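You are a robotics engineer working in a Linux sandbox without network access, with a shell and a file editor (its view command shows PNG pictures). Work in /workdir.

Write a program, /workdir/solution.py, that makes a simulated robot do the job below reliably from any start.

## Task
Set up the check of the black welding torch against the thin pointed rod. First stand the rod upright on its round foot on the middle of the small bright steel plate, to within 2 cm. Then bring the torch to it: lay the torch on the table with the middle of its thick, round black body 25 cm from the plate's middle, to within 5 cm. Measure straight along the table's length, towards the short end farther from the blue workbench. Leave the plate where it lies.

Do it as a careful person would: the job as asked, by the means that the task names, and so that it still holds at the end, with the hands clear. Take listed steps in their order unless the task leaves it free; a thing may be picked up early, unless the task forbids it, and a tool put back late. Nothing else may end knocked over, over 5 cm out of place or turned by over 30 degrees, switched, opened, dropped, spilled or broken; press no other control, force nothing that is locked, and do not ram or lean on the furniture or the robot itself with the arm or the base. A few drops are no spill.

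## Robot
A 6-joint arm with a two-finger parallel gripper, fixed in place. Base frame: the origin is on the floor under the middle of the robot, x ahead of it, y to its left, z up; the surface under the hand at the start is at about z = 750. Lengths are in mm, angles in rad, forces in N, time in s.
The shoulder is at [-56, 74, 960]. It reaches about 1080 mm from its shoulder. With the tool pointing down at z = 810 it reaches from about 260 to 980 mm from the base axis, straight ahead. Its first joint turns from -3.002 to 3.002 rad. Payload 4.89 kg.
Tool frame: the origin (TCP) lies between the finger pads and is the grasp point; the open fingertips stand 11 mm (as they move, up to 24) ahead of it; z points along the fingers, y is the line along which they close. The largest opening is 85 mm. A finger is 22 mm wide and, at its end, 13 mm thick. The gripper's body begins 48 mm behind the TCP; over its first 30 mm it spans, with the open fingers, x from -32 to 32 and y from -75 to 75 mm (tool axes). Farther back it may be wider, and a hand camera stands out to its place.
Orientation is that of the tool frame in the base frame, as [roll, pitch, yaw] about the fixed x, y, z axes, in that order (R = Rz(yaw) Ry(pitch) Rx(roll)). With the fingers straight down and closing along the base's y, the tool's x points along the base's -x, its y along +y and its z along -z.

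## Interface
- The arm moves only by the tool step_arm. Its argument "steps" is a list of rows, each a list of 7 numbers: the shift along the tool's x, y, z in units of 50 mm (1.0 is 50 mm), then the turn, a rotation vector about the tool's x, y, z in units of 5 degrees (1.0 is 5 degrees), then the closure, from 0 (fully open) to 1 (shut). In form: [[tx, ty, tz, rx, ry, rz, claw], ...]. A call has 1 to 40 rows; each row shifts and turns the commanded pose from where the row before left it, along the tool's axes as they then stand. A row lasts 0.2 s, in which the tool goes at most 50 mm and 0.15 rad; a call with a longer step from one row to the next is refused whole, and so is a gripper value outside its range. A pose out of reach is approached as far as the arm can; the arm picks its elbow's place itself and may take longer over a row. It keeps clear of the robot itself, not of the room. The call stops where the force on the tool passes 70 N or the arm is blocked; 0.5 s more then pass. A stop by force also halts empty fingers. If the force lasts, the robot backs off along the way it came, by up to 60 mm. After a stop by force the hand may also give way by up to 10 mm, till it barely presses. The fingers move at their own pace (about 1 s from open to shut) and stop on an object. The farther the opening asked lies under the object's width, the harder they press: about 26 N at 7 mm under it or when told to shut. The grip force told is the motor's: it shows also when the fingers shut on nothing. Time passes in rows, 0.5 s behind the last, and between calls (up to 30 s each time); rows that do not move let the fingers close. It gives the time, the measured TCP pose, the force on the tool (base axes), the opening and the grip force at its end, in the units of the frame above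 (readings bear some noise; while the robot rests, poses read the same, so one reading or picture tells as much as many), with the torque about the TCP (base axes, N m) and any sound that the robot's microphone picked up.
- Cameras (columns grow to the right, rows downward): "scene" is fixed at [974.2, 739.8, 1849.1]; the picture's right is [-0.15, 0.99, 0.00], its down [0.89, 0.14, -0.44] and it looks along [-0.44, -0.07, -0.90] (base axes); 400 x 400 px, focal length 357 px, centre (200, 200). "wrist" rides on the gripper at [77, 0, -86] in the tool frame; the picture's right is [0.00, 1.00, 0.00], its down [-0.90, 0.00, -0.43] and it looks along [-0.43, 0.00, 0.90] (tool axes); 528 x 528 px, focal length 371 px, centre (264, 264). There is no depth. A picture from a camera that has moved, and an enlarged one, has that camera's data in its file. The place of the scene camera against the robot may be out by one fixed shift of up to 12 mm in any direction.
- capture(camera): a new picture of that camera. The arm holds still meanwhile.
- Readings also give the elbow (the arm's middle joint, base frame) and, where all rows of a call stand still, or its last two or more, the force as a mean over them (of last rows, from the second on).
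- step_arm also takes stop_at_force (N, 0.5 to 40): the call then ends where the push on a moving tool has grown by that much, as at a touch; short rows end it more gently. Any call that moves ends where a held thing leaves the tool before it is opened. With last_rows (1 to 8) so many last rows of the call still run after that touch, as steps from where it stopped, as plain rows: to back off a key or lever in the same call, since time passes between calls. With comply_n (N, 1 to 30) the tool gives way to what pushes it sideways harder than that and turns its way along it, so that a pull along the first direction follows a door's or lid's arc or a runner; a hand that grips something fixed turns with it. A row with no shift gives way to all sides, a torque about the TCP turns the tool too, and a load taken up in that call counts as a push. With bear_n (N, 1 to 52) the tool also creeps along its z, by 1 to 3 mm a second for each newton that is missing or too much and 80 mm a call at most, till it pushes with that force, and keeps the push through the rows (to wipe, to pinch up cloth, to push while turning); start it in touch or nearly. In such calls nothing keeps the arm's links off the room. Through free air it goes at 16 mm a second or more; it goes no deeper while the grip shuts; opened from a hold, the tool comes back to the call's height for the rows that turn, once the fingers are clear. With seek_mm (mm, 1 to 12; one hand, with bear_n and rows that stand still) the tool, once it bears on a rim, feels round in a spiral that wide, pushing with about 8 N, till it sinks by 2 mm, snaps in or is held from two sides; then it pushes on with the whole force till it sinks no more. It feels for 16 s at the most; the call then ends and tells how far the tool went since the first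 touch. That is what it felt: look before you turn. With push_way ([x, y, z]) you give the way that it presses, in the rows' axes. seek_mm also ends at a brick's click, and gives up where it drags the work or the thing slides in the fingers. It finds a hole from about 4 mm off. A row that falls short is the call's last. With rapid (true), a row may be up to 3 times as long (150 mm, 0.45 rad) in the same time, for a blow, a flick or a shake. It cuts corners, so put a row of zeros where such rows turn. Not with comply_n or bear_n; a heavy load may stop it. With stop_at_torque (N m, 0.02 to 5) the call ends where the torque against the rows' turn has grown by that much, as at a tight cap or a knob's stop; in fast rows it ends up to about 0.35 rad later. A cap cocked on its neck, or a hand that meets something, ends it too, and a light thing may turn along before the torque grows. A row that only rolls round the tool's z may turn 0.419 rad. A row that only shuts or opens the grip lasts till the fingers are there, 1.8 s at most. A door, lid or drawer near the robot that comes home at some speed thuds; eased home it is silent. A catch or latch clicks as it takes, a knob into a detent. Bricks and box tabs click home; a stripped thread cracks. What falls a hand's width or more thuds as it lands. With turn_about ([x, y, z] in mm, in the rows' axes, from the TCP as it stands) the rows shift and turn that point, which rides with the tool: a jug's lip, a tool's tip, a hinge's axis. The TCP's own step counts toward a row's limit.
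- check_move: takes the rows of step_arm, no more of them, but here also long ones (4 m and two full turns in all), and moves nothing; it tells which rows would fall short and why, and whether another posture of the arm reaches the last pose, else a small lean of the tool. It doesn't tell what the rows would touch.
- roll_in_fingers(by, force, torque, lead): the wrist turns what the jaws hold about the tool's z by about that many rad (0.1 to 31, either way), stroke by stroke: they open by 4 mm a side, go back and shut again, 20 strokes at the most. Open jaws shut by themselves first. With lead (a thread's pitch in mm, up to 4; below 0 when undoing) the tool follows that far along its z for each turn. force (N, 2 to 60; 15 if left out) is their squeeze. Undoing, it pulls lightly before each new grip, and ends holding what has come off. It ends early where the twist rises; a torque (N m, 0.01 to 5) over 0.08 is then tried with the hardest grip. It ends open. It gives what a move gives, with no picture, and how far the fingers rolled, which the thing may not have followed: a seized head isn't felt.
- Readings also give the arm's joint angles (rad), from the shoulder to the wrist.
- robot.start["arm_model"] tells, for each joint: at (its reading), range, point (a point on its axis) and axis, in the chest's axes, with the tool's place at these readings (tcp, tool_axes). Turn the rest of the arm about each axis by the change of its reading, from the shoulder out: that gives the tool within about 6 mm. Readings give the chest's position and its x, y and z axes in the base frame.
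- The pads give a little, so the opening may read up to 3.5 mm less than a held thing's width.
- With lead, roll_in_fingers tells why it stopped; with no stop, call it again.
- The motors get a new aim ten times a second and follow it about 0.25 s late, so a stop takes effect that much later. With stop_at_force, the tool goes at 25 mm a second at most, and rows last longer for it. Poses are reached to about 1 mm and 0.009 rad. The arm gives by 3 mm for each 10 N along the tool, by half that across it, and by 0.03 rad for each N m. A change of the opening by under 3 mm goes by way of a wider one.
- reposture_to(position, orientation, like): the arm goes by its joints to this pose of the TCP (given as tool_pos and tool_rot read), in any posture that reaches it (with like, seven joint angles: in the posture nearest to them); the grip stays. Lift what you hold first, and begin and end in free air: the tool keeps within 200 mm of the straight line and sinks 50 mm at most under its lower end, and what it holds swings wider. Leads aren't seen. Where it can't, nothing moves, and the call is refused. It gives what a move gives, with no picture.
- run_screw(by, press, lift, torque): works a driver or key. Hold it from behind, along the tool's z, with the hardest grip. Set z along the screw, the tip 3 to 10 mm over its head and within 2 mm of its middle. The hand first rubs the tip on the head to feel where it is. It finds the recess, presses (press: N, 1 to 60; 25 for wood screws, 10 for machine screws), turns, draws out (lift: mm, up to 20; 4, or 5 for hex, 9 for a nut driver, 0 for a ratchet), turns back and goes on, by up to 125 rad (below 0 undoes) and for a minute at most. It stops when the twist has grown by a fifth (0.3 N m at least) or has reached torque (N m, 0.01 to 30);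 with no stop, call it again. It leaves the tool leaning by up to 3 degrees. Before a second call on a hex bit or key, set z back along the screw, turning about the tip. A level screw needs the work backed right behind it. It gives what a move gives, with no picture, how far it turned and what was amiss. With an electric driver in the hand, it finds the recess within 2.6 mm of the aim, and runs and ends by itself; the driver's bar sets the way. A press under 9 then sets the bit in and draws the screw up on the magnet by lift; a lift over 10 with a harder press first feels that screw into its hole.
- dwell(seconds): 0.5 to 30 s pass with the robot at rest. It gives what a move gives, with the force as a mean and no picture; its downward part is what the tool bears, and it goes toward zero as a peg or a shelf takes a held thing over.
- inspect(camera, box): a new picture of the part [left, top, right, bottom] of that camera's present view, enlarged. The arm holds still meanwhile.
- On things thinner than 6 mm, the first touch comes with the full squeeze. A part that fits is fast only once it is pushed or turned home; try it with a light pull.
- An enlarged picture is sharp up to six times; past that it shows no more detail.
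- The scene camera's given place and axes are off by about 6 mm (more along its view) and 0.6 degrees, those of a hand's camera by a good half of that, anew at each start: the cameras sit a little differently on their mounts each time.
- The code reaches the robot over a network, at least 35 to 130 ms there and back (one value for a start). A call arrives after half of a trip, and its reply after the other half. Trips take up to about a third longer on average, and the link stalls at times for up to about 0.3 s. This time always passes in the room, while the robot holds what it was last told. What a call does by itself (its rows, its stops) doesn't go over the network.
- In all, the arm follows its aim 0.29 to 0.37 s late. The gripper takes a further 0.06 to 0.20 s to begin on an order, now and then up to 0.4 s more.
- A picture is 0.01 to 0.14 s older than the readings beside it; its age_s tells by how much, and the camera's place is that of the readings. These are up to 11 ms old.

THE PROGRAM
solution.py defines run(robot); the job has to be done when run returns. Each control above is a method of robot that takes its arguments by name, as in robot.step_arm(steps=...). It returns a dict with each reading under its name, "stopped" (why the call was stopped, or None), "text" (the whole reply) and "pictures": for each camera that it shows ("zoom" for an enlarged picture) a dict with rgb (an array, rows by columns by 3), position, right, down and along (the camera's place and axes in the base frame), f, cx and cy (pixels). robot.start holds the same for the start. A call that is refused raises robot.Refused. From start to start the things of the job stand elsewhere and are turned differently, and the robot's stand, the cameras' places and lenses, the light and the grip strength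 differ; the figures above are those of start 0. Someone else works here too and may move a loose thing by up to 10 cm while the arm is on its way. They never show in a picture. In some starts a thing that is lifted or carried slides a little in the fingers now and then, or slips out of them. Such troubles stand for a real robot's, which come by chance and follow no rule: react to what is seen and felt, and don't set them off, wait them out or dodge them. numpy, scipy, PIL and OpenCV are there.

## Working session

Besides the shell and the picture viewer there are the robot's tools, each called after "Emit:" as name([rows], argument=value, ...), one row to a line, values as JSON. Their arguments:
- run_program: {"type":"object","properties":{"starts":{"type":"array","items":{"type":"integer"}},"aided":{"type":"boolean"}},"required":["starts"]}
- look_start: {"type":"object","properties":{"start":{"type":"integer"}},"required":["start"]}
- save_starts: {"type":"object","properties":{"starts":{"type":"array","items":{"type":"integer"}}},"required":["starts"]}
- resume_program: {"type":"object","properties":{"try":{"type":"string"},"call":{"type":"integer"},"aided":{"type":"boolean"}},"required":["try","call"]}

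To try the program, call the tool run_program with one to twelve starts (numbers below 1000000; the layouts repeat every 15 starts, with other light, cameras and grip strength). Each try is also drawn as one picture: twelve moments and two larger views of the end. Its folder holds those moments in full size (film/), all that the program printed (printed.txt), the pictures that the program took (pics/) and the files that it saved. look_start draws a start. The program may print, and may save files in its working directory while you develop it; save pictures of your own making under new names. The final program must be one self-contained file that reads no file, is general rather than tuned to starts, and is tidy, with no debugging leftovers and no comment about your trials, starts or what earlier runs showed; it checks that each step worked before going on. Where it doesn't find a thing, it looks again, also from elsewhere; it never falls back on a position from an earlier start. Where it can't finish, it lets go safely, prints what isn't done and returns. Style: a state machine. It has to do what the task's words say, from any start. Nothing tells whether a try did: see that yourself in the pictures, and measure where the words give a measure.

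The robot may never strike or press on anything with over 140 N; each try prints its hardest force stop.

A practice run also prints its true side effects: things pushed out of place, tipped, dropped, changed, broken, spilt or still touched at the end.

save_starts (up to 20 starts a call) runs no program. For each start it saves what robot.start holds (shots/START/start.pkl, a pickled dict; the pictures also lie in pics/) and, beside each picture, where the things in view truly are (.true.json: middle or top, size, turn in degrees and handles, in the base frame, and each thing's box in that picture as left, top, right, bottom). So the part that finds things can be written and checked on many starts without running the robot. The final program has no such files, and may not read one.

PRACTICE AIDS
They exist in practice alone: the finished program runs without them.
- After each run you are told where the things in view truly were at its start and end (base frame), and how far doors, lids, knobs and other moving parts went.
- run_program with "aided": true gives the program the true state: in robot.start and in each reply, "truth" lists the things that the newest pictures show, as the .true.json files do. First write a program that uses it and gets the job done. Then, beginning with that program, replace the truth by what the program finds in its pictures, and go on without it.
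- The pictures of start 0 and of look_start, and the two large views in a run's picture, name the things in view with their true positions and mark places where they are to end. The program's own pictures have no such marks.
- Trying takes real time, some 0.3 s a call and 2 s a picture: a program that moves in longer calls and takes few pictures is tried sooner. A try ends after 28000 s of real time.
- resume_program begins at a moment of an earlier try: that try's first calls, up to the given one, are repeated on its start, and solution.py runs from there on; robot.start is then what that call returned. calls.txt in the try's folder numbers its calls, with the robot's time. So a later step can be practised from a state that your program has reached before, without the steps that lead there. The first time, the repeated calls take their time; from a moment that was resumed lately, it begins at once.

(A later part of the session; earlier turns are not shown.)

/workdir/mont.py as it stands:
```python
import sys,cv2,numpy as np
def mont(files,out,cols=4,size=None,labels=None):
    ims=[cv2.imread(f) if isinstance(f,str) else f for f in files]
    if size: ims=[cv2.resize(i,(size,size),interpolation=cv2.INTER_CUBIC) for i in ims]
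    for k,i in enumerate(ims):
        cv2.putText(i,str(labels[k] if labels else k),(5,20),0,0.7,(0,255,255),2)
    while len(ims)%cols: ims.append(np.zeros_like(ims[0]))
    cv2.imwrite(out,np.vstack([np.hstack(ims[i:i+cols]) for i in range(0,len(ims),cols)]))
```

```bash
cd /workdir && cat parts/b_see.py
```

```text
# ------------------------------------------------------------------- outlines in pictures

def blurred(image, sigma):
    return cv2.GaussianBlur(image.astype(np.float32), (0, 0), sigma)


class View:
    """One picture and its camera, with the pixels that the robot hides blanked out."""

    def __init__(self, picture, camera, robot_balls, error):
        self.camera, self.robot_balls = camera, robot_balls
        self.log_rgb = np.log(blurred(picture["rgb"], 0.6) + 8)
        self.focal, self.centre = picture["f"], np.array([picture["cx"], picture["cy"]])
        self.given_eye = np.array(picture["position"], float)
        self.given_axes = np.stack([picture["right"], picture["down"], picture["along"]], 1)
        self.put_right(error)

    def mounted(self, error):
        """The camera's place and axes, given the error of its mount (a shift and a turn)."""
        return (self.given_eye + self.given_axes @ error[:3],
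                self.given_axes @ Rotation.from_rotvec(error[3:]).as_matrix())

    def put_right(self, error):
        self.eye, self.axes = self.mounted(error)
        rows, columns = np.indices(self.log_rgb.shape[:2])
        self.rays = self.rays_of(np.stack([columns, rows], -1) + 0.5, self.axes)
        self.open = np.ones(rows.shape, bool)
        for offset, radius in zip(self.robot_balls[:, :3] - self.eye, self.robot_balls[:, 3] + 4):
            if np.linalg.norm(offset) > radius + 20:
                self.open &= self.rays @ offset < np.sqrt(offset @ offset - radius ** 2)
        log = np.where(self.open[..., None], self.log_rgb, np.nan)
        self.layers = {"shade": log.max(-1), "red": log[..., 0], "green": log @ [-1.2, 3.4, -1.8]}

    def rays_of(self, pixels, axes):
        depth = np.full(pixels.shape[:-1] + (1,), self.focal)
        return unit(np.concatenate([pixels - self.centre, depth], -1) @ axes.T)

    def pixels(self, points):
        local = (points - self.eye) @ self.axes
        depth = np.where(local[..., 2:] > 20, local[..., 2:], np.nan)
        return self.centre + self.focal * local[..., :2] / depth

    def sample(self, layer, points):
        """The layer's values where these points would show; NaN where they would not."""
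        pixels = np.nan_to_num(self.pixels(points) - 0.5, nan=-5.0)
        return map_coordinates(self.layers[layer], [pixels[..., 1], pixels[..., 0]], order=1, cval=np.nan)

    def on_level(self, pixels, height, error):
        eye, axes = self.mounted(error)
        rays = self.rays_of(pixels, axes)
        return eye + rays * (height - eye[2]) / rays[:, 2:]


class Shape:
    """An outline. Inside each of its points it is darker (tone 1) or brighter (-1) than
    outside, or either (0). A thin shape counts a pair of points only if both match."""
    layer, softness, thin = "shade", 0.3, False

    def outline(self, eyes):
        """The points and their outward normals as seen from each eye, in the shape's axes."""
        return self.points, self.normals

    def tally(self, poses, views, blur):
        """Per pose: how many points the views bear out to within blur mm, and how many they see."""
        origins, axes = poses[:, :3], axes_of(poses)
        agreement, seen = np.zeros(len(poses)), np.zeros(len(poses))
        for view in views:
            points, normals = self.outline(np.einsum("ni,nij->nj", view.eye - origins, axes))
            points = origins[:, None] + points @ axes.transpose(0, 2, 1)
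            normals = normals @ axes.transpose(0, 2, 1)
            pixel = np.linalg.norm(origins - view.eye, axis=1)[:, None, None] / view.focal
            reach = np.maximum(blur, 1.3 * pixel)
            step = (view.sample(self.layer, points + normals * reach)
                    - view.sample(self.layer, points - normals * np.minimum(reach, self.depth[:, None])))
            step = np.tanh(np.where(self.tone == 0, np.abs(step), step * self.tone) / self.softness)
            if self.thin:
                step = step.reshape(len(poses), -1, 2).min(-1).repeat(2, 1)
            agreement += np.nansum(step, 1)
            seen += np.isfinite(step).sum(1)
        return agreement, seen

    def evidence(self, poses, views, blur):
        parts = np.array_split(poses, len(poses) * len(self.tone) // 100000 + 1)
        agreement, seen = np.hstack([self.tally(part, views, blur) for part in parts])
        return agreement - 0.2 * seen

    def match(self, pose, views, blur):
        """How well the views show the outline at this pose, up to 1."""
        agreement, seen = self.tally(pose[None], views, blur)
        return agreement[0] / (seen[0] + 0.25 * len(self.tone))

    def ranked(self, poses, views, blur):
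        """The poses, from the likeliest down."""
        return poses[np.argsort(-self.evidence(poses, views, blur))]

    def refine(self, poses, views, steps, finest):
        """Climbs from each pose in ever finer steps. Returns the best pose and its match."""
        poses, steps = np.atleast_2d(poses), np.array(steps, float)
        while True:
            moves = np.array(list(itertools.product(*[(0, -step, step) if step else (0,) for step in steps])))
            for _ in range(2):
                trials = poses[:, None] + moves
                scores = self.evidence(trials.reshape(-1, 6), views, steps[0]).reshape(len(poses), -1)
                poses = trials[np.arange(len(poses)), scores.argmax(1)]
            poses = poses[np.argsort(-scores.max(1))[:(len(poses) + 1) // 2]]
            if steps[0] <= finest:
                return poses[0], self.match(poses[0], views, 3 * finest)
            steps = steps / 2


class Disc(Shape):
    """A dark, level disc at some height over the origin."""

    def __init__(self, radius, height, softness):
        self.normals = level(np.radians(np.arange(0, 360, 30)))
        self.points = radius * self.normals + height * UP
        self.tone, self.depth = np.ones(len(self.points)), np.full(len(self.points), radius)
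        self.softness = softness


class Rectangle(Shape):
    def __init__(self, length, width, tone, layer, softness):
        self.half, self.layer, self.softness = np.array([length, width]) / 2, layer, softness
        rim = np.array([(t, side, 0, side) for t in np.linspace(-0.85, 0.85, 7) for side in (-1, 1)]
                       + [(side, t, side, 0) for t in np.linspace(-0.8, 0.8, 5) for side in (-1, 1)])
        self.points = np.c_[rim[:, :2] * self.half, np.zeros(len(rim))]
        self.normals = np.c_[rim[:, 2:], np.zeros(len(rim))]
        self.tone, self.depth = np.full(len(rim), tone), np.full(len(rim), width / 2)

    def outside(self, pose, points):
        """How far the points lie outside the rectangle, seen from above; below 0 inside it."""
        over = np.abs((points[..., :3] - pose[:3]) @ axes_of(pose))[..., :2] - self.half
        return np.linalg.norm(np.maximum(over, 0), axis=-1) + np.minimum(over.max(-1), 0)


def rib(way, radius, slope=0, tone=1, angles=(np.nan,)):
    """Pairs of outline points on a circle, some way along an axis. The slope is the angle by
    which their normals face along the axis. They lie at the given angles from the side that
    faces the eye, or else where the line of sight grazes the surface. Angles are in degrees."""
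    return [(way, radius, np.radians(slope), tone, np.radians(angle), side)
            for angle in angles for side in (-1, 1)]


class Turned(Shape):
    """A shape of round parts, each (start, axis, ribs)."""

    def __init__(self, *parts, thin=False):
        rows = np.array([[*(np.array(start) + way * np.array(axis)), *axis, *rest]
                         for start, axis, ribs in parts for way, *rest in itertools.chain(*ribs)])
        self.centres, self.directions = rows[:, :3], rows[:, 3:6]
        self.depth, self.slopes, self.tone = rows[:, 6], rows[:, 7:8], rows[:, 8]
        self.angles, self.sides, self.thin = rows[:, 9:10], rows[:, 10:], thin

    def outline(self, eyes):
        sight = unit(eyes[:, None] - self.centres)
        along = (sight * self.directions).sum(-1, keepdims=True)
        facing = unit(sight - along * self.directions)
        grazing = -np.tan(self.slopes) * along / np.sqrt(np.maximum(1 - along ** 2, 1e-6))
        cos = np.where(np.isnan(self.angles), grazing, np.cos(self.angles))
        sin = self.sides * np.sqrt(np.where(np.abs(cos) < 1, 1 - cos ** 2, np.nan))
        radial = cos * facing + sin * np.cross(self.directions, facing)
        return (self.centres + self.depth[:, None] * radial,
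                np.cos(self.slopes) * radial + np.sin(self.slopes) * self.directions)


# ----------------------------------------------------------------------------- the things

ORIGIN, AHEAD = (0, 0, 0), (1, 0, 0)

# The origins of the table and the plate are the middles of their tops.
TABLE = Rectangle(1200, 800, 1, "green", 0.4)
PLATE, PLATE_HEIGHT = Rectangle(150, 100, -1, "shade", 0.2), 10.0
PLATE_BALLS = np.array([[x, y, -10, 12] for x in np.linspace(-68, 68, 7) for y in np.linspace(-43, 43, 5)])

# The offcut of tube is only in the way. It shows best by its black mouth.
TUBE_MOUTH = Disc(20.5, 100, 0.6)
TUBE_BALLS = np.array([[0, 0, z, 31] for z in (15, 48, 80)])

# The rod's origin is under its magnetic foot, and its shaft runs along z.
FOOT_RADIUS, LYING_PITCH = 20.0, np.radians(98.3)
FOOT_RIBS = [rib(0.3, 20, -20, 1, (12, 36, 60)), rib(6.3, 19.8, 0, -1, (15, 45)),
             rib(6.5, 20, 0, 0, (100, 120, 140, 160))]
FOOT = Turned((ORIGIN, UP, FOOT_RIBS + [rib(40, 3), rib(55, 3)]))
SHAFT = Turned((ORIGIN, UP, [rib(way, 3) for way in range(28, 130, 25)]), thin=True)
ROD = Turned((ORIGIN, UP, FOOT_RIBS + [rib(way, 3) for way in range(30, 130, 11)]
              + [rib(131, 2.8, 22), rib(134, 1.8, 40)]), thin=True)
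ROD_BALLS = np.array([[0, 0, 8, 22]] + [[0, 0, z, 7] for z in range(34, 138, 11)])

# The torch's origin is the middle of its round body; its neck sets out along x and then bends.
# It rests on its body and its nozzle, with the bend to either side.
BEND, BENT = np.array([185, 0, 0]), np.array([0.755, -0.656, 0])
TORCH_HEIGHT, TORCH_PITCH, TORCH_ROLLS = 47.5, np.radians(11), np.radians([-12, -168])
BULGE = Turned((ORIGIN, UP, [rib(48 * np.sin(slope), 48 * np.cos(slope), np.degrees(slope))
                             for slope in np.radians([-35, -18, 0, 18, 35])]))
TORCH = Turned(
    (ORIGIN, AHEAD, [rib(-62, 46, 0, -1), rib(-54, 45, -90, 1, (15, 45)), rib(-36, 42.5, -90, 1, (15, 45)),
                     rib(-26, 42, -12), rib(-10, 47.5, -15), rib(-2, 48.3), rib(7, 48.3, 10),
                     rib(14, 46.5, 20), rib(22, 44, 30), rib(31, 37, 42), rib(44, 27, 20),
                     rib(57, 17.5), rib(64, 17.3), rib(70, 16.8)]
     + [rib(way, 8.5) for way in (79, 90, 105, 120, 135, 150, 165)]),
    (BEND, BENT, [rib(20, 8.5), rib(38, 8.5), rib(51, 9, 90, 1, (15, 45)),
                  rib(70, 10, 0, -1), rib(90, 9.5, 0, -1)]))
TORCH_BALLS = np.array([[-58, 0, 0, 50], [-28, 0, 0, 46], [0, 0, 0, 49], [35, 0, 0, 33], [60, 0, 0, 19]]
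                       + [[way, 0, 0, 10] for way in range(85, 186, 20)]
                       + [[*(BEND + way * BENT), 11] for way in range(20, 101, 20)])


def grid_points(centre, half, step):
    """A level grid that spans half (x, y) to each side of the centre pose."""
    xs, ys = (np.arange(-(size // step), size // step + 1) * step for size in half)
    offsets = np.stack(np.meshgrid(xs, ys), -1).reshape(-1, 2)
    return centre[:3] + offsets @ axes_of(centre)[:, :2].T


def poses_at(points, headings=(0.0,), pitch=0.0, roll=0.0):
    return np.vstack([np.c_[points, np.tile([heading, pitch, roll], (len(points), 1))] for heading in headings])


def first_few(poses, count, spacing):
    """The first of the poses that lie at least some mm apart."""
    chosen = []
    while len(chosen) < count and len(poses):
        chosen.append(poses[0])
        poses = poses[np.linalg.norm(poses[:, :3] - poses[0, :3], axis=1) >= spacing]
    return np.array(chosen)


def headings_every(degrees, up_to=360):
    return np.radians(np.arange(0, up_to, degrees))


def find_table(views, height):
    poses = poses_at(grid_points(thing_pose(height * UP), (1100, 1100), 50), headings_every(5, 180))
    return TABLE.refine(first_few(TABLE.ranked(poses, views, 45), 8, 120), views, (44, 44, 0, 0.06, 0, 0), 11)


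def find_plate(views, centre, half):
    poses = poses_at(grid_points(centre, half, 16) + PLATE_HEIGHT * UP, headings_every(15, 180))
    return PLATE.refine(first_few(PLATE.ranked(poses, views, 13), 12, 20), views, (8, 8, 0, 0.12, 0, 0), 1)


def find_tube(views, centre, half, torch):
    points = grid_points(centre, half, 8)
    poses = poses_at(points[apart(points, torch) > 70])
    return TUBE_MOUTH.refine(first_few(TUBE_MOUTH.ranked(poses, views, 7), 8, 20), views, (5, 5, 0, 0, 0, 0), 1.25)


def find_torch(views, centre, half):
    spots = BULGE.ranked(poses_at(grid_points(centre, half, 12) + TORCH_HEIGHT * UP), views, 12)[:400, :3]
    poses = TORCH.ranked(poses_at(spots, headings_every(7.5), TORCH_PITCH, TORCH_ROLLS[0]), views, 9)
    poses = [np.r_[pose[:5], roll] for pose in first_few(poses, 8, 13) for roll in TORCH_ROLLS]
    return TORCH.refine(poses, views, (6, 6, 0, 0.05, 0.02, 0.15), 0.75)


def find_standing_rod(views, centre, half, plate):
    points = grid_points(centre, half, 3.5)
    points[PLATE.outside(plate, points) < 0] += PLATE_HEIGHT * UP
    poses = ROD.ranked(SHAFT.ranked(poses_at(points), views, 4)[:1500], views, 3)
    return ROD.refine(first_few(poses, 16, 5), views, (2, 2, 0, 0, 0, 0), 0.5)


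def find_held_rod(views, grip, heading, length):
    """The rod that hangs from the grip point by about this length. It may have slid along
    the pads, and swung between them."""
    poses = np.array([[0, across, -way, heading, swing, 0] for way in np.arange(length - 14, length + 46, 2)
                      for across in (-2, 0, 2) for swing in np.radians(np.arange(-30, 31))])
    poses[:, :3] = grip + np.einsum("nij,nj->ni", axes_of(poses), poses[:, :3])
    poses = first_few(FOOT.ranked(poses, views, 2.5), 12, 4)
    pose, match = FOOT.refine(poses, views, (2, 2, 2, 0, 0, 0), 0.5)
    shaft = grip - pose[:3]
    return thing_pose(pose[:3], heading, np.arctan2(shaft @ level(heading), shaft[2])), match


def workbench_evidence(view, table):
    """How much a view shows of blue paint next to wooden boards, beyond the table."""
    red, green, blue = np.moveaxis(view.log_rgb, -1, 0)
    way = (table[2] - view.eye[2]) / np.minimum(view.rays[..., 2:], -1e-6)
    beyond = view.open & (TABLE.outside(table, view.eye + way * view.rays) > 30)
    walls = beyond & (green >= np.percentile(green[beyond], 70))
    warmth, brightness = red - blue - np.median((red - blue)[walls]), green - np.median(green[walls])
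    paint = beyond & (warmth < -0.45) & (brightness < -0.6)
    wood = beyond & (warmth > 0.25) & (brightness > -1.0)
    return np.sqrt(blurred(paint, 12) * blurred(wood, 12)).mean()


# --------------------------------------------------------------------- camera calibration

def shared_spots(views, table):
    """Spots of the table's pattern that two views share: (view, pixels, other view, pixels)."""
    cell, half, search = 1.7, 16, 24
    xs, ys = (np.arange(-size, size, cell) for size in TABLE.half + 10)
    axes = axes_of(table)
    grid = table[:3] + xs[None, :, None] * axes[:, 0] + ys[:, None, None] * axes[:, 1]
    maps = []
    for view in views:
        red = view.sample("red", grid)
        filled = np.nan_to_num(red, nan=4.0)
        band = blurred(filled, 1.0) - blurred(filled, 3.5)
        whole = cv2.erode(np.isfinite(red).astype(np.uint8), np.ones((2 * half + 6,) * 2, np.uint8))
        maps.append((view, band / np.sqrt(blurred(band * band, 3) + 1e-4), whole))

    edge, pairs = half + search, []
    for (view, pattern, whole), (other, other_pattern, other_whole) in itertools.combinations(maps, 2):
        if view.camera == other.camera == "scene":
            continue
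        spots = []
        for y, x in itertools.product(range(edge, len(ys) - edge, 26), range(edge, len(xs) - edge, 26)):
            if not (whole[y, x] and other_whole[y, x]):
                continue
            likeness = cv2.matchTemplate(other_pattern[y - edge:y + edge, x - edge:x + edge],
                                         pattern[y - half:y + half, x - half:x + half], cv2.TM_CCOEFF_NORMED)
            _, peak, _, (i, j) = cv2.minMaxLoc(likeness)
            if peak > 0.55 and 0 < i < 2 * search and 0 < j < 2 * search:
                before, after = likeness[[j, j - 1], [i - 1, i]], likeness[[j, j + 1], [i + 1, i]]
                shift = np.array([i, j]) - search + 0.5 * (before - after) / (before + after - 2 * peak - 1e-6)
                spots.append([grid[y, x], grid[y, x] + axes[:, :2] @ shift * cell])
        if len(spots) >= 3:
            spots = np.array(spots)
            pairs.append((view, view.pixels(spots[:, 0]), other, other.pixels(spots[:, 1])))
    return pairs


def mount_errors(views, table):
    """The errors of both cameras' mounts, and the table's height, that make the views agree."""
    pairs = shared_spots(views, table)
    spread = np.array([4] * 3 + [0.007] * 3 + [12] * 3 + [0.012] * 3 + [3])

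    def unpack(x):
        x = x * spread
        return {"wrist": x[:6], "scene": x[6:12]}, table[2] + x[12]

    def misfit(x):
        errors, height = unpack(x)
        return np.concatenate([x] + [(a.on_level(here, height, errors[a.camera])
                                      - b.on_level(there, height, errors[b.camera]))[:, :2].ravel()
                                     for a, here, b, there in pairs])

    rough = least_squares(misfit, np.zeros(len(spread)), loss="soft_l1")
    fit = least_squares(misfit, rough.x, loss="cauchy", f_scale=0.7)
    if (np.abs(fit.fun) < 1.5).sum() < 200:
        raise Trouble("the cameras' pictures do not fit together")
    return unpack(fit.x)
```

```bash
cd /workdir && cat parts/c_move.py
```

```text
# -------------------------------------------------------------------------------- the arm

class Body:
    """The arm's geometry: which hand poses it reaches, and the room it takes up there."""

    def __init__(self, start):
        model = start["arm_model"]
        points = np.array(model["point"]) + start["chest position"]
        tcp = np.array(model["tcp"]) + start["chest position"]
        across, tool_z, out = np.array(model["axis"][1]), np.array(model["axis"][6]), level(model["at"][0])

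        def in_plane(a, b):
            return np.hypot((a - b) @ out, (a - b)[2])

        self.ranges, self.hub = np.array(model["range"]), points[0]
        self.upper_arm, self.forearm = in_plane(points[3], points[1]), in_plane(points[4], points[3])
        self.offset = (points[5] - self.hub) @ across
        self.hand_length = (tcp - points[5]) @ tool_z
        self.wrist_link = np.linalg.norm(tcp - self.hand_length * tool_z - points[5])
        self.stand = np.array([[*self.hub, 100], [*(self.hub - 100 * UP), 100]]
                              + [[x, y, self.hub[2] - 190, 85] for x in (-105, 0, 105) for y in (-105, 0, 105)])

    @staticmethod
    def hand_balls(opening):
        """Balls round the gripper and its camera, in tool axes."""
        pad, tip = opening / 2 + 6, 13 - 13 * (opening / FULL_OPENING) ** 2
        finger = np.array([[0, pad, tip, 12], [0, pad + 2, tip - 16, 14], [0, pad + 8, tip - 36, 20],
                           [0, 48, -72, 32]])
        trunk = [[0, 0, -85, 40], [0, 0, -120, 45], [0, 0, -155, 45], [0, 0, -195, 48],
                 [50, 0, -115, 22], [84, 0, -98, 28]]
        return np.vstack([finger, finger * [1, -1, 1, 1], trunk])

    def solve(self, points, axes, opening):
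        """For tool poses (N, 3), (N, 3, 3): the reach to spare (below 0 where there is none, or
        a joint would pass its range), and the balls round the hand and round the arm."""
        x, z = axes[..., 0], axes[..., 2]
        wrist = points - self.hand_length * z
        radius = apart(wrist, self.hub)
        pan = bearing(wrist - self.hub) - np.arcsin(np.minimum(self.offset / radius, 1))
        out, across = level(pan), level(pan + np.pi / 2)
        link = unit(np.cross(z, across))
        knuckle = wrist - self.wrist_link * link
        ahead, high = ((knuckle - self.hub) * out).sum(1), knuckle[:, 2] - self.hub[2]
        span, a, b = np.hypot(ahead, high), self.upper_arm, self.forearm
        bend = np.arccos(np.clip((span ** 2 - a * a - b * b) / (2 * a * b), -1, 1))
        lift = np.arctan2(ahead, high) - np.arctan2(b * np.sin(bend), a + b * np.cos(bend))
        pitch = np.arctan2(link[:, 2], (link * out).sum(1)) + lift + bend
        roll = np.arctan2((np.cross(x, link) * z).sum(1), -(x * link).sum(1))
        allowed = (radius > self.offset + 90) & (np.abs((z * across).sum(1)) < 0.94)
        allowed &= bend < self.ranges[3, 1] - 0.25
        for joint, angle in ((0, pan), (1, lift), (4, pitch), (6, roll)):
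            allowed &= (angle > self.ranges[joint, 0] + 0.1) & (angle < self.ranges[joint, 1] - 0.1)
        spare = np.where(allowed, 0.996 * (a + b) - span, -1000.0)

        elbow = self.hub + a * (np.sin(lift)[:, None] * out + np.cos(lift)[:, None] * UP)
        shoulder, forearm_end = self.hub + self.offset * across, knuckle - self.offset * across
        arm = [(wrist, 52), (wrist - 30 * z, 50), (knuckle, 52), (knuckle - 30 * link, 50),
               (knuckle - 70 * across, 50), (forearm_end - 15 * across, 55)]
        arm += [(elbow + t * (forearm_end - elbow), 68 - 25 * t) for t in np.linspace(0, 0.85, 7)]
        arm += [(shoulder + t * (elbow - self.hub), 72) for t in np.linspace(0, 1, 7)]
        arm = np.stack([np.c_[centre, np.full(len(points), size)] for centre, size in arm], 1)
        return spare, carried(self.hand_balls(opening), points, axes), arm


def poses_along(route, step, turn, ease=False):
    """Hand poses along a route's straight legs, at most step mm and turn rad apart."""
    poses = []
    for a, b in zip(route, route[1:]):
        rows = max(np.linalg.norm((b - a)[:3]) / step, np.linalg.norm((b - a)[3:]) / turn)
        count = int(np.ceil(rows * (1.5 if ease else 1) - 1e-6))
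        share = np.linspace(0, 1, count + 1)[1:, None]
        poses += list(a + (share * share * (3 - 2 * share) if ease else share) * (b - a))
    return np.array(poses or [route[-1]])


class Arm:
    """Moves the hand along routes that keep clear of the table and of what is on it."""

    def __init__(self, robot):
        self.robot, self.reading, self.body = robot, robot.start, Body(robot.start)
        self.opening = FULL_OPENING    # what the fingers are told
        self.load = NO_BALLS           # what is held, in tool axes
        self.table = thing_pose(ROUGH_TABLE_HEIGHT * UP)

    @property
    def point(self):
        return np.array(self.reading["tool_pos"], float)

    @property
    def axes(self):
        return Rotation.from_euler("xyz", self.reading["tool_rot"]).as_matrix()

    @property
    def pose(self):
        axes = self.axes
        heading = bearing(axes[:, 1]) - np.pi / 2
        return self.unwound(hand_pose(self.point, heading, np.arctan2(axes[:, 2] @ level(heading), -axes[2, 2])))

    def outward(self, point):
        return bearing(point[:3] - self.body.hub)

    def unwound(self, pose):
        """The same pose, with its heading counted from the wrist's mid position."""
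        middle = self.outward(pose) - 0.2
        return hand_pose(pose[:3], middle + wrap(pose[3] - middle), pose[4])

    def balls(self):
        """Balls round the hand and the arm as they stand."""
        _, hand, arm = self.body.solve(self.point[None], self.axes[None], self.reading["opening"])
        return np.vstack([hand[0], arm[0]])

    def take_up(self, balls):
        self.load = np.c_[(balls[:, :3] - self.point) @ self.axes, balls[:, 3]]

    def judge(self, poses, obstacles, opening, load=NO_BALLS):
        """Per hand pose: the reach to spare, the least gap to the obstacles (for a load also to
        the table's edge), and the least height over the table."""
        poses = np.atleast_2d(poses)
        points, axes = poses[:, :3], hand_axes(poses)
        spare, hand, arm = self.body.solve(points, axes, opening)
        load = carried(load, points, axes)
        everything = np.concatenate([hand, load, arm], 1)
        gap = np.minimum.reduce([gaps(everything, obstacles), gaps(hand, self.body.stand),
                                 (-TABLE.outside(self.table, load)).min(1, initial=np.inf)])
        return spare, gap, (everything[..., 2] - everything[..., 3]).min(1) - self.table[2]

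    def route_to(self, goal, obstacles, margins):
        """The shortest of a family of routes (up, in, round, down) with the widest of the margins."""
        start, goal = self.pose, self.unwound(goal)
        hand = (obstacles, max(self.opening, self.reading["opening"]), self.load)
        end_spare, end_gap, end_height = self.judge([start, goal], *hand)
        if end_spare[1] < 0:
            raise Trouble("a pose is out of reach")
        sideways, low = np.cross(UP, unit((goal - start)[:3])), max(start[2], goal[2])
        routes = [[start, goal]]
        for rise, inward, side in itertools.product((0, 50, 120, 200, 300), (0, 80, 200),
                                                    (0, 90, -90, 180, -180, 320, -320)):
            a, b = (shifted(end, (low + rise - end[2]) * UP - inward * level(self.outward(end)))
                    for end in (start, goal))
            routes.append([start, a, shifted((a + b) / 2, side * sideways), b, goal])
        routes.sort(key=lambda route: np.linalg.norm(np.diff(route, axis=0)[:, :3] * [1, 1, 3], axis=1).sum())
        for margin, route in itertools.product(margins, routes):
            poses = poses_along(route, 15, 0.08)
            spare, gap, height = self.judge(poses, *hand)
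            # A tight start or goal may be left and reached, but the way widens from there.
            way = np.linalg.norm(poses[:, None, :3] - np.array([start[:3], goal[:3]]), axis=-1)
            needed = np.minimum((end_gap - 2 + 0.15 * way).min(1), margin)
            if (spare.min() >= min(0, end_spare[0] - 1) and (gap >= needed).all()
                    and height.min() >= min(15, end_height.min() - 3)):
                return route
        raise Trouble("there is no clear way for the arm")

    def follow(self, poses, **options):
        """Runs through the poses, one a row. Returns why it stopped short, or None."""
        closure = 1 - self.opening / FULL_OPENING
        for first in range(0, len(poses), 40):
            point, axes, rows = self.point, self.axes, []
            for pose in poses[first:first + 40]:
                turn = Rotation.from_matrix(axes.T @ hand_axes(pose)).as_rotvec(degrees=True)
                rows.append([*(axes.T @ (pose[:3] - point) / 50), *(turn / 5), closure])
                point, axes = pose[:3], hand_axes(pose)
            self.reading = self.robot.step_arm(steps=np.array(rows).tolist(), **options)
            if self.reading["stopped"]:
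                return self.reading["stopped"]
        return None

    def travel(self, poses):
        stopped = self.follow(poses)
        if stopped:
            raise Trouble(f"the arm stopped on its way ({stopped})")
        if np.linalg.norm(self.point - poses[-1][:3]) > 12:
            raise Trouble("the arm fell short of its goal")

    def go(self, goal, obstacles):
        """Goes round the obstacles to the goal: wide of them when empty, low and gently when loaded."""
        if len(self.load):
            self.travel(poses_along(self.route_to(goal, obstacles, (45, 20)), 28, 0.07, ease=True))
        else:
            self.travel(poses_along(self.route_to(goal, obstacles, (100, 50, 20)), 45, 0.12))

    def slide(self, goal, step):
        """Goes straight to the goal, by step mm a row."""
        self.travel(poses_along([self.pose, self.unwound(goal)], step, 0.05))

    def feel(self, goal, step, force):
        """Goes straight towards the goal till it meets the force. Tells whether it stopped short."""
        poses = poses_along([self.pose, self.unwound(goal)], step, 0.05)
        return bool(self.follow(poses, stop_at_force=force))

    def set_fingers(self, opening):
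        """Opens or shuts the fingers, and returns the opening that they reach."""
        self.opening = opening
        self.reading = self.robot.step_arm(steps=[[0, 0, 0, 0, 0, 0, 1 - opening / FULL_OPENING]])
        return self.reading["opening"]

    def weigh(self):
        """The mean downward pull on the resting hand."""
        self.reading = self.robot.dwell(seconds=0.8)
        return -self.reading["mean force"][2]
```

```bash
cd /workdir && cat parts/proto.py && cat off.py
```

```text
TORCH_BALLS = np.array([[-128,0,58,50],[-100,0,53,45],[-70,0,47,49],[-35,0,40,31],[-12,0,36,19]]+[[s,0,33.8-0.194*s,10] for s in (15,35,55,75,95)]+[[115,-4,12,10],[135,-17,11,10],[154,-35,12,11],[173,-52,11,11],[190,-67,11,11]],float)
def placed(b,o,h):
    c,s=np.cos(h),np.sin(h)
    return np.c_[b[:,:3]@np.array([[c,s,0],[-s,c,0],[0,0,1]])+o,b[:,3]]
ROD_BALLS=np.array([[0,0,20,20]]+[[0,0,z,7] for z in range(45,140,11)],float)
TUBE_BALLS=np.array([[0,0,z,30] for z in (15,45,78)],float)
def in_hand(b,pose):
    return np.c_[(b[:,:3]-pose[:3])@hand_axes(pose),b[:,3]]
OUT=[]
import builtins
def print(*a): OUT.append(' '.join(str(x) for x in a))
def run(robot):
    np.set_printoptions(suppress=True,linewidth=200)
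    import pickle; pickle.dump(robot.start,open('start.pkl','wb'))
    log=[]
    try: run2(robot,log)
    finally:
        pickle.dump(log,open('log.pkl','wb')); open('out.txt','w').write('\n'.join(OUT)); builtins.print(OUT[-1][:200])
def run2(robot,log):
    arm=Arm(robot); W={}
    def note(r,tag=''):
        for t in r['truth']:
            n=t['name'].split()[-1]; c=np.array(t.get('centre',t.get('top')),float)
            if n in W and (np.linalg.norm(c-W[n][0])>3 or abs(t.get('tilt',0)-W[n][2])>2) and n!='nozzle': print(f'   [{r.get("clock")}] {tag} {n} {W[n][0]}->{c} yaw {t["yaw"]} tilt {t.get("tilt")} tcp {arm.point}')
            W[n]=(c,np.radians(t['yaw']),t.get('tilt',0))
    def look(tag=''):
        r=robot.capture(camera='wrist'); r['clock']=arm.reading['clock']; note(r,tag); log.append((tag,r['pictures']['wrist'],arm.reading,r['truth']))
    def zoom(X,half=160,tag=''):
        s=robot.start['pictures']['scene']; d=np.array(X)-s['position']; z=d@s['along']
        u,v=s['cx']+s['f']*(d@s['right'])/z,s['cy']+s['f']*(d@s['down'])/z; h=max(34,int(half*s['f']/z))
        u,v=int(np.clip(u,h,400-h)),int(np.clip(v,h,400-h))
        r=robot.inspect(camera='scene',box=[u-h,v-h,u+h,v+h]); r['clock']=arm.reading['clock']; note(r,tag); log.append((tag+'_zoom',r['pictures']['zoom'],arm.reading,r['truth']))
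    note(robot.start)
    def torch():
        c,y,_=W['torch']; o=placed(np.array([[-2.2,-37.2,0,0]]),c,y-np.radians(26))[0,:3]; o[2]=750
        return o,y+np.radians(131.3)
    def obst(*skip):
        o=[np.zeros((0,4))]
        if 'torch' not in skip: o.append(placed(TORCH_BALLS,*torch()))
        if 'rod' not in skip: o.append(placed(ROD_BALLS,W['rod'][0]-[0,0,69],0))
        if 'tube' not in skip and 'offcut' in W: o.append(placed(TUBE_BALLS,W['offcut'][0]-[0,0,50],0))
        return np.vstack(o)
    def inreach(pose):
        for k in range(30):
            if arm.judge(pose,obst())[0][0]>20: break
            pose=shifted(pose,-15*level(arm.outward(pose[:3])))
        return pose
    C,ty,_=W['top']; ax=level(ty)
    side=level(arm.outward(C)); side=unit(side-(side@ax)*ax)
    out=bearing(side)
    near=C-((C-arm.body.hub)@ax)*ax*0.5
    views=[(near+ax*50,1180,ty,50,'endA'),(C+ax*230-side*120,1200,out-0.6,-8,'A'),(near-side*100,1200,out,-5,'mid'),(C-ax*230-side*120,1200,out+0.6,-8,'B'),(near-ax*50,1180,ty+np.pi,50,'endB')]
    for p,z,h,l,tag in views:
        pose=hand_pose([p[0],p[1],z],h,np.radians(l))
        for k in range(30):
            if arm.judge(pose,obst())[0][0]>30: break
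            pose=shifted(pose,-15*level(arm.outward(pose[:3])))
        arm.go(pose,obst()); look(tag)
        if tag!='mid': zoom(C+ax*270*(1 if tag in('endB','B') else -1),450,tag)
    # rod
    def rod_plan():
        best=None
        foot=W['rod'][0]-[0,0,69]; goal=W['plate'][0]+[0,0,5]
        for lean in np.radians([10,25,40,50,56,62]):
            sc=[]
            for p,fw in ((foot,45),(goal,45)):
                opts=[]
                for dh in np.radians([0,-15,15,-35,35,-60,60,-90,90]):
                    g=hand_pose(p+[0,0,105],arm.outward(p)+dh,lean); g=backed_off(g,6)
                    sp,gap=arm.judge([g,backed_off(g,60),backed_off(g,120),shifted(g,[0,0,35])],obst('rod'),opening=fw)
                    opts.append((min(sp.min(),90 if p is goal else 30)+min(gap.min(),50)*2-abs(dh)*8-(1000 if sp.min()<0 or gap.min()<10 else 0),sp.min(),gap.min(),g))
                sc.append(max(opts,key=lambda o:o[0]))
            s=sc[0][0]+sc[1][0]-lean*10
            if best is None or s>best[0]: best=(s,sc)
        print('rodplan',[(round(o[1]),round(o[2]),np.round(o[3],2)) for o in best[1]])
        return best[1][0][3],best[1][1][3]
    g,pl=rod_plan()
    for attempt in range(3):
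        arm.opening=FULL_OPENING
        g,pl=rod_plan(); r0=W['rod'][0].copy()
        arm.go(backed_off(g,120),obst()); look('prerod'); zoom(W['rod'][0],120,'prerod')
        if np.linalg.norm(W['rod'][0]-r0)<4: break
    arm.opening=45
    print('approach',arm.slide(backed_off(g,50),25)); look('rod50')
    print('approach',arm.slide(g,5,touch=6),np.round(arm.pose-arm.unwound(g),3)); look('rod0')
    print('grip',arm.set_fingers(0),arm.reading['finger_force'],arm.weigh())
    arm.load=in_hand(placed(ROD_BALLS,W['rod'][0]-[0,0,69],0),arm.pose)
    foot=W['rod'][0]-[0,0,69]; rim=foot+20*level(g[3]); yax=hand_axes(g)[:,1]
    def tipped(a): return hand_pose(rim+Rotation.from_rotvec(a*yax).apply(g[:3]-rim),g[3],g[4]-a)
    poses=[tipped(a) for a in np.radians([1,2,3,4,5,6,7])]
    print('peel',arm.follow(np.array(poses)),arm.weigh())
    print('lift',arm.slide(shifted(g,[0,0,35]),5),arm.weigh(),arm.reading['opening']); look('rodlift'); zoom(arm.point-[0,0,50],130,'rodlift')
    try:
        arm.go(shifted(pl,35*UP-110*level(pl[3])),obst('rod')); look('preplate'); zoom(W['plate'][0],160,'preplate')
        _,pl2=rod_plan(); pl=hand_pose(backed_off(hand_pose(W['plate'][0]+[0,0,110],pl2[3],pl[4]),6)[:3],pl2[3],pl[4])
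        arm.go(shifted(pl,[0,0,25]),obst('rod')); look('overplate'); zoom(W['plate'][0]+[0,0,50],130,'overplate'); pass
        print('down',arm.slide(shifted(pl,[0,0,-8]),1.5,touch=4),np.round(arm.pose-pl,3),arm.weigh())
    except Trouble as e:
        print('TROUBLE',e,arm.reading['text']); robot.dwell(seconds=2); look('lost'); zoom(arm.point-[0,0,100],200,'lost'); return
    arm.set_fingers(45); arm.load=np.zeros((0,4))
    print(arm.slide(backed_off(arm.pose,120),15)); look('rodplaced'); zoom(W['plate'][0],160,'rodplaced')
    print('ROD',W['rod'],W['plate'])
    # torch
    lean=np.radians(-54)
    def grasp(o,h): return hand_pose(o+level(h)*4+[0,0,31],h,lean)
    for attempt in range(3):
        o,h=torch(); g=grasp(o,h); arm.opening=FULL_OPENING
        arm.go(inreach(hand_pose(o+level(h)*30+[0,0,230],h,np.radians(-25))),obst()); look('torchtop'); zoom(o+[0,0,40],220,'torchtop')
        if np.linalg.norm(torch()[0]-o)>4: continue
        arm.opening=62
        arm.go(shifted(backed_off(g,25),[0,0,75]),obst()); look('torchpre')
        if np.linalg.norm(torch()[0]-o)<4: break
    print('approach',arm.slide(g,5,touch=8),np.round(arm.pose-arm.unwound(g),3)); look('torch0')
    print('grip',arm.set_fingers(0),arm.reading['finger_force'],arm.weigh())
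    arm.load=in_hand(placed(TORCH_BALLS,o,h),arm.pose)
    print('lift',arm.slide(shifted(g,[0,0,35]),5),arm.weigh(),arm.reading['opening'],arm.reading['ft_torque']); look('torchlift')
    away=ax if ax@(o-C)>0 else -ax
    mid=W['plate'][0]*[1,1,0]+[0,0,750]+250*away
    opts=[]
    for dh in np.radians(np.arange(-180,180,10)):
        h2=h+dh; o2=mid+72*level(h2); g2=grasp(o2,h2); b=placed(TORCH_BALLS,o2,h2)
        sp,gap=arm.judge([g2,shifted(g2,[0,0,35]),shifted(backed_off(g2,25),[0,0,75])],obst('torch'),opening=62,load=np.zeros((0,4)))
        loc=np.abs((b[:,:2]-W['plate'][0][:2])@np.array([level(W['plate'][1])[:2],level(W['plate'][1]+np.pi/2)[:2]]).T)
        pg=(np.linalg.norm(np.maximum(loc-[75,50],0),axis=1)-b[:,3]).min()
        loc=np.abs((b[:,:2]-C[:2])@np.array([ax[:2],side[:2]]).T); eg=([580,380]-loc).min()
        og=gaps(b,obst('torch'))
        opts.append((min(pg,og,eg,45)*3-abs(dh)*20-(1000 if sp.min()<10 or gap.min()<15 else 0),dh,pg,og,eg,sp.min(),gap.min(),g2))
    best=max(opts,key=lambda o:o[0]); g2=best[-1]; print('torchplan',np.round(best[:-1],2))
    try:
        arm.go(shifted(g2,[0,0,35]),obst('torch')); print(arm.weigh(),arm.reading['opening'],arm.reading['ft_torque']); look('torchover'); zoom(mid,260,'torchover')
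        print('down',arm.slide(shifted(g2,[0,0,-5]),2,touch=10),np.round(arm.pose-arm.unwound(g2),3),arm.weigh(),arm.reading['ft_torque'])
        for k in range(8):
            arm.slide(shifted(arm.pose,[0,0,-2]),1); w=arm.weigh()
            if w<1.5: break
    except Trouble as e:
        print('TROUBLE',e,arm.reading['text']); robot.dwell(seconds=2); look('lost'); zoom(arm.point,260,'lost'); return
    arm.set_fingers(62); arm.load=np.zeros((0,4))
    print(arm.slide(shifted(backed_off(arm.pose,25),[0,0,75]),15))
    arm.opening=FULL_OPENING
    arm.go(inreach(hand_pose(g2[:3]+level(g2[3])*26+[0,0,200],g2[3],np.radians(-25))),obst('torch')); look('end'); zoom(mid,300,'end')
    o,h=torch(); print('RESULT rod',np.round(W['rod'][0]-W['plate'][0]),W['rod'][2],'torch',np.round(o-72*level(h)-(W['plate'][0]+250*away)),W['torch'][2])
"""offline harness"""
import pickle,glob,time,sys,os,importlib.util,numpy as np,cv2
from mont import mont
np.set_printoptions(suppress=True,linewidth=200,precision=2)
src=open('parts/motion.py').read()+open('parts/vision.py').read()
import types
S=types.ModuleType('S'); sys.modules['S']=S; exec(compile(src,'S','exec'),S.__dict__)
globals().update({k:v for k,v in S.__dict__.items() if not k.startswith('__')})
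class Fake:
    def __init__(s,start): s.start=start
def truth_of(tr):
    W={}
    for t in tr:
        W[t['name'].split()[-1]]=(np.array(t.get('centre',t.get('top')),float),np.radians(t['yaw']),t.get('tilt',0))
    return W
def true_torch(W):
    c,y,_=W['torch']; a=y-np.radians(26); R=np.array([[np.cos(a),-np.sin(a)],[np.sin(a),np.cos(a)]])
    o=c[:2]+R@[-2.2,-37.2]; h=y+np.radians(131.3)
    return np.r_[o-72*np.cos(np.radians(11))*level(h)[:2],c[2]+8.5,h,np.radians(11),np.radians(-12)]
class Run:
    def __init__(s,d,cal=True):
        s.d=d; s.start=pickle.load(open(d+'/start.pkl','rb')); s.log=pickle.load(open(d+'/log.pkl','rb'))
        s.arm=Arm(Fake(s.start)); s.W=truth_of(s.start['truth']); s.err={'wrist':np.zeros(6),'scene':np.zeros(6)}
        s.Ws={}; W=dict(s.W)
        for l in s.log: W.update(truth_of(l[3])); s.Ws[l[0]]=dict(W)
        s.W=s.Ws['endB']
        if cal and os.path.exists(d+'/cal.pkl'): s.err,s.z=pickle.load(open(d+'/cal.pkl','rb'))
    def view(s,tag):
        if tag=='scene': pic,rd,cam=s.start['pictures']['scene'],s.start,'scene'
        elif tag=='wrist': pic,rd,cam=s.start['pictures']['wrist'],s.start,'wrist'
        else:
            l=[l for l in s.log if l[0]==tag][-1]; pic,rd,cam=l[1],l[2],'scene' if tag.endswith('zoom') else 'wrist'
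        s.arm.reading=rd
        return View(pic,cam,s.arm.balls(),s.err[cam])
    def has(s,tag): return any(l[0]==tag for l in s.log)
    def survey(s): return [s.view(t) for t in ('endA','A','mid','B','endB','endA_zoom','A_zoom','B_zoom','endB_zoom') if s.has(t)]
    def table(s): return np.r_[s.W['top'][0],s.W['top'][1],0,0]
RUNS=sorted(os.path.dirname(f) for f in glob.glob('runs/01[14]*/log.pkl'))
def draw(view,items=(),k=1,crop=None):
    im=view.rgb.clip(0,255).astype(np.uint8)[:,:,::-1].copy(); im[~view.open]=im[~view.open]//2+np.array([0,0,60],np.uint8)
    im=cv2.resize(im,None,fx=k,fy=k,interpolation=cv2.INTER_CUBIC)
    for shape,pose in items:
        A=axes_of(pose); p,n=shape.outline(((view.eye-pose[:3])@A)[None]); p=pose[:3]+np.reshape(p,(-1,3))@A.T
        for (u,v),t in zip(view.pixels(p)*k,shape.tone):
            if np.isfinite(u) and abs(u)<1e4 and abs(v)<1e4: cv2.circle(im,(int((u-.5)*16),int((v-.5)*16)),24,{1:(0,255,0),-1:(0,0,255),0:(0,255,255)}[int(t)],-1,cv2.LINE_AA,4)
    return im
```

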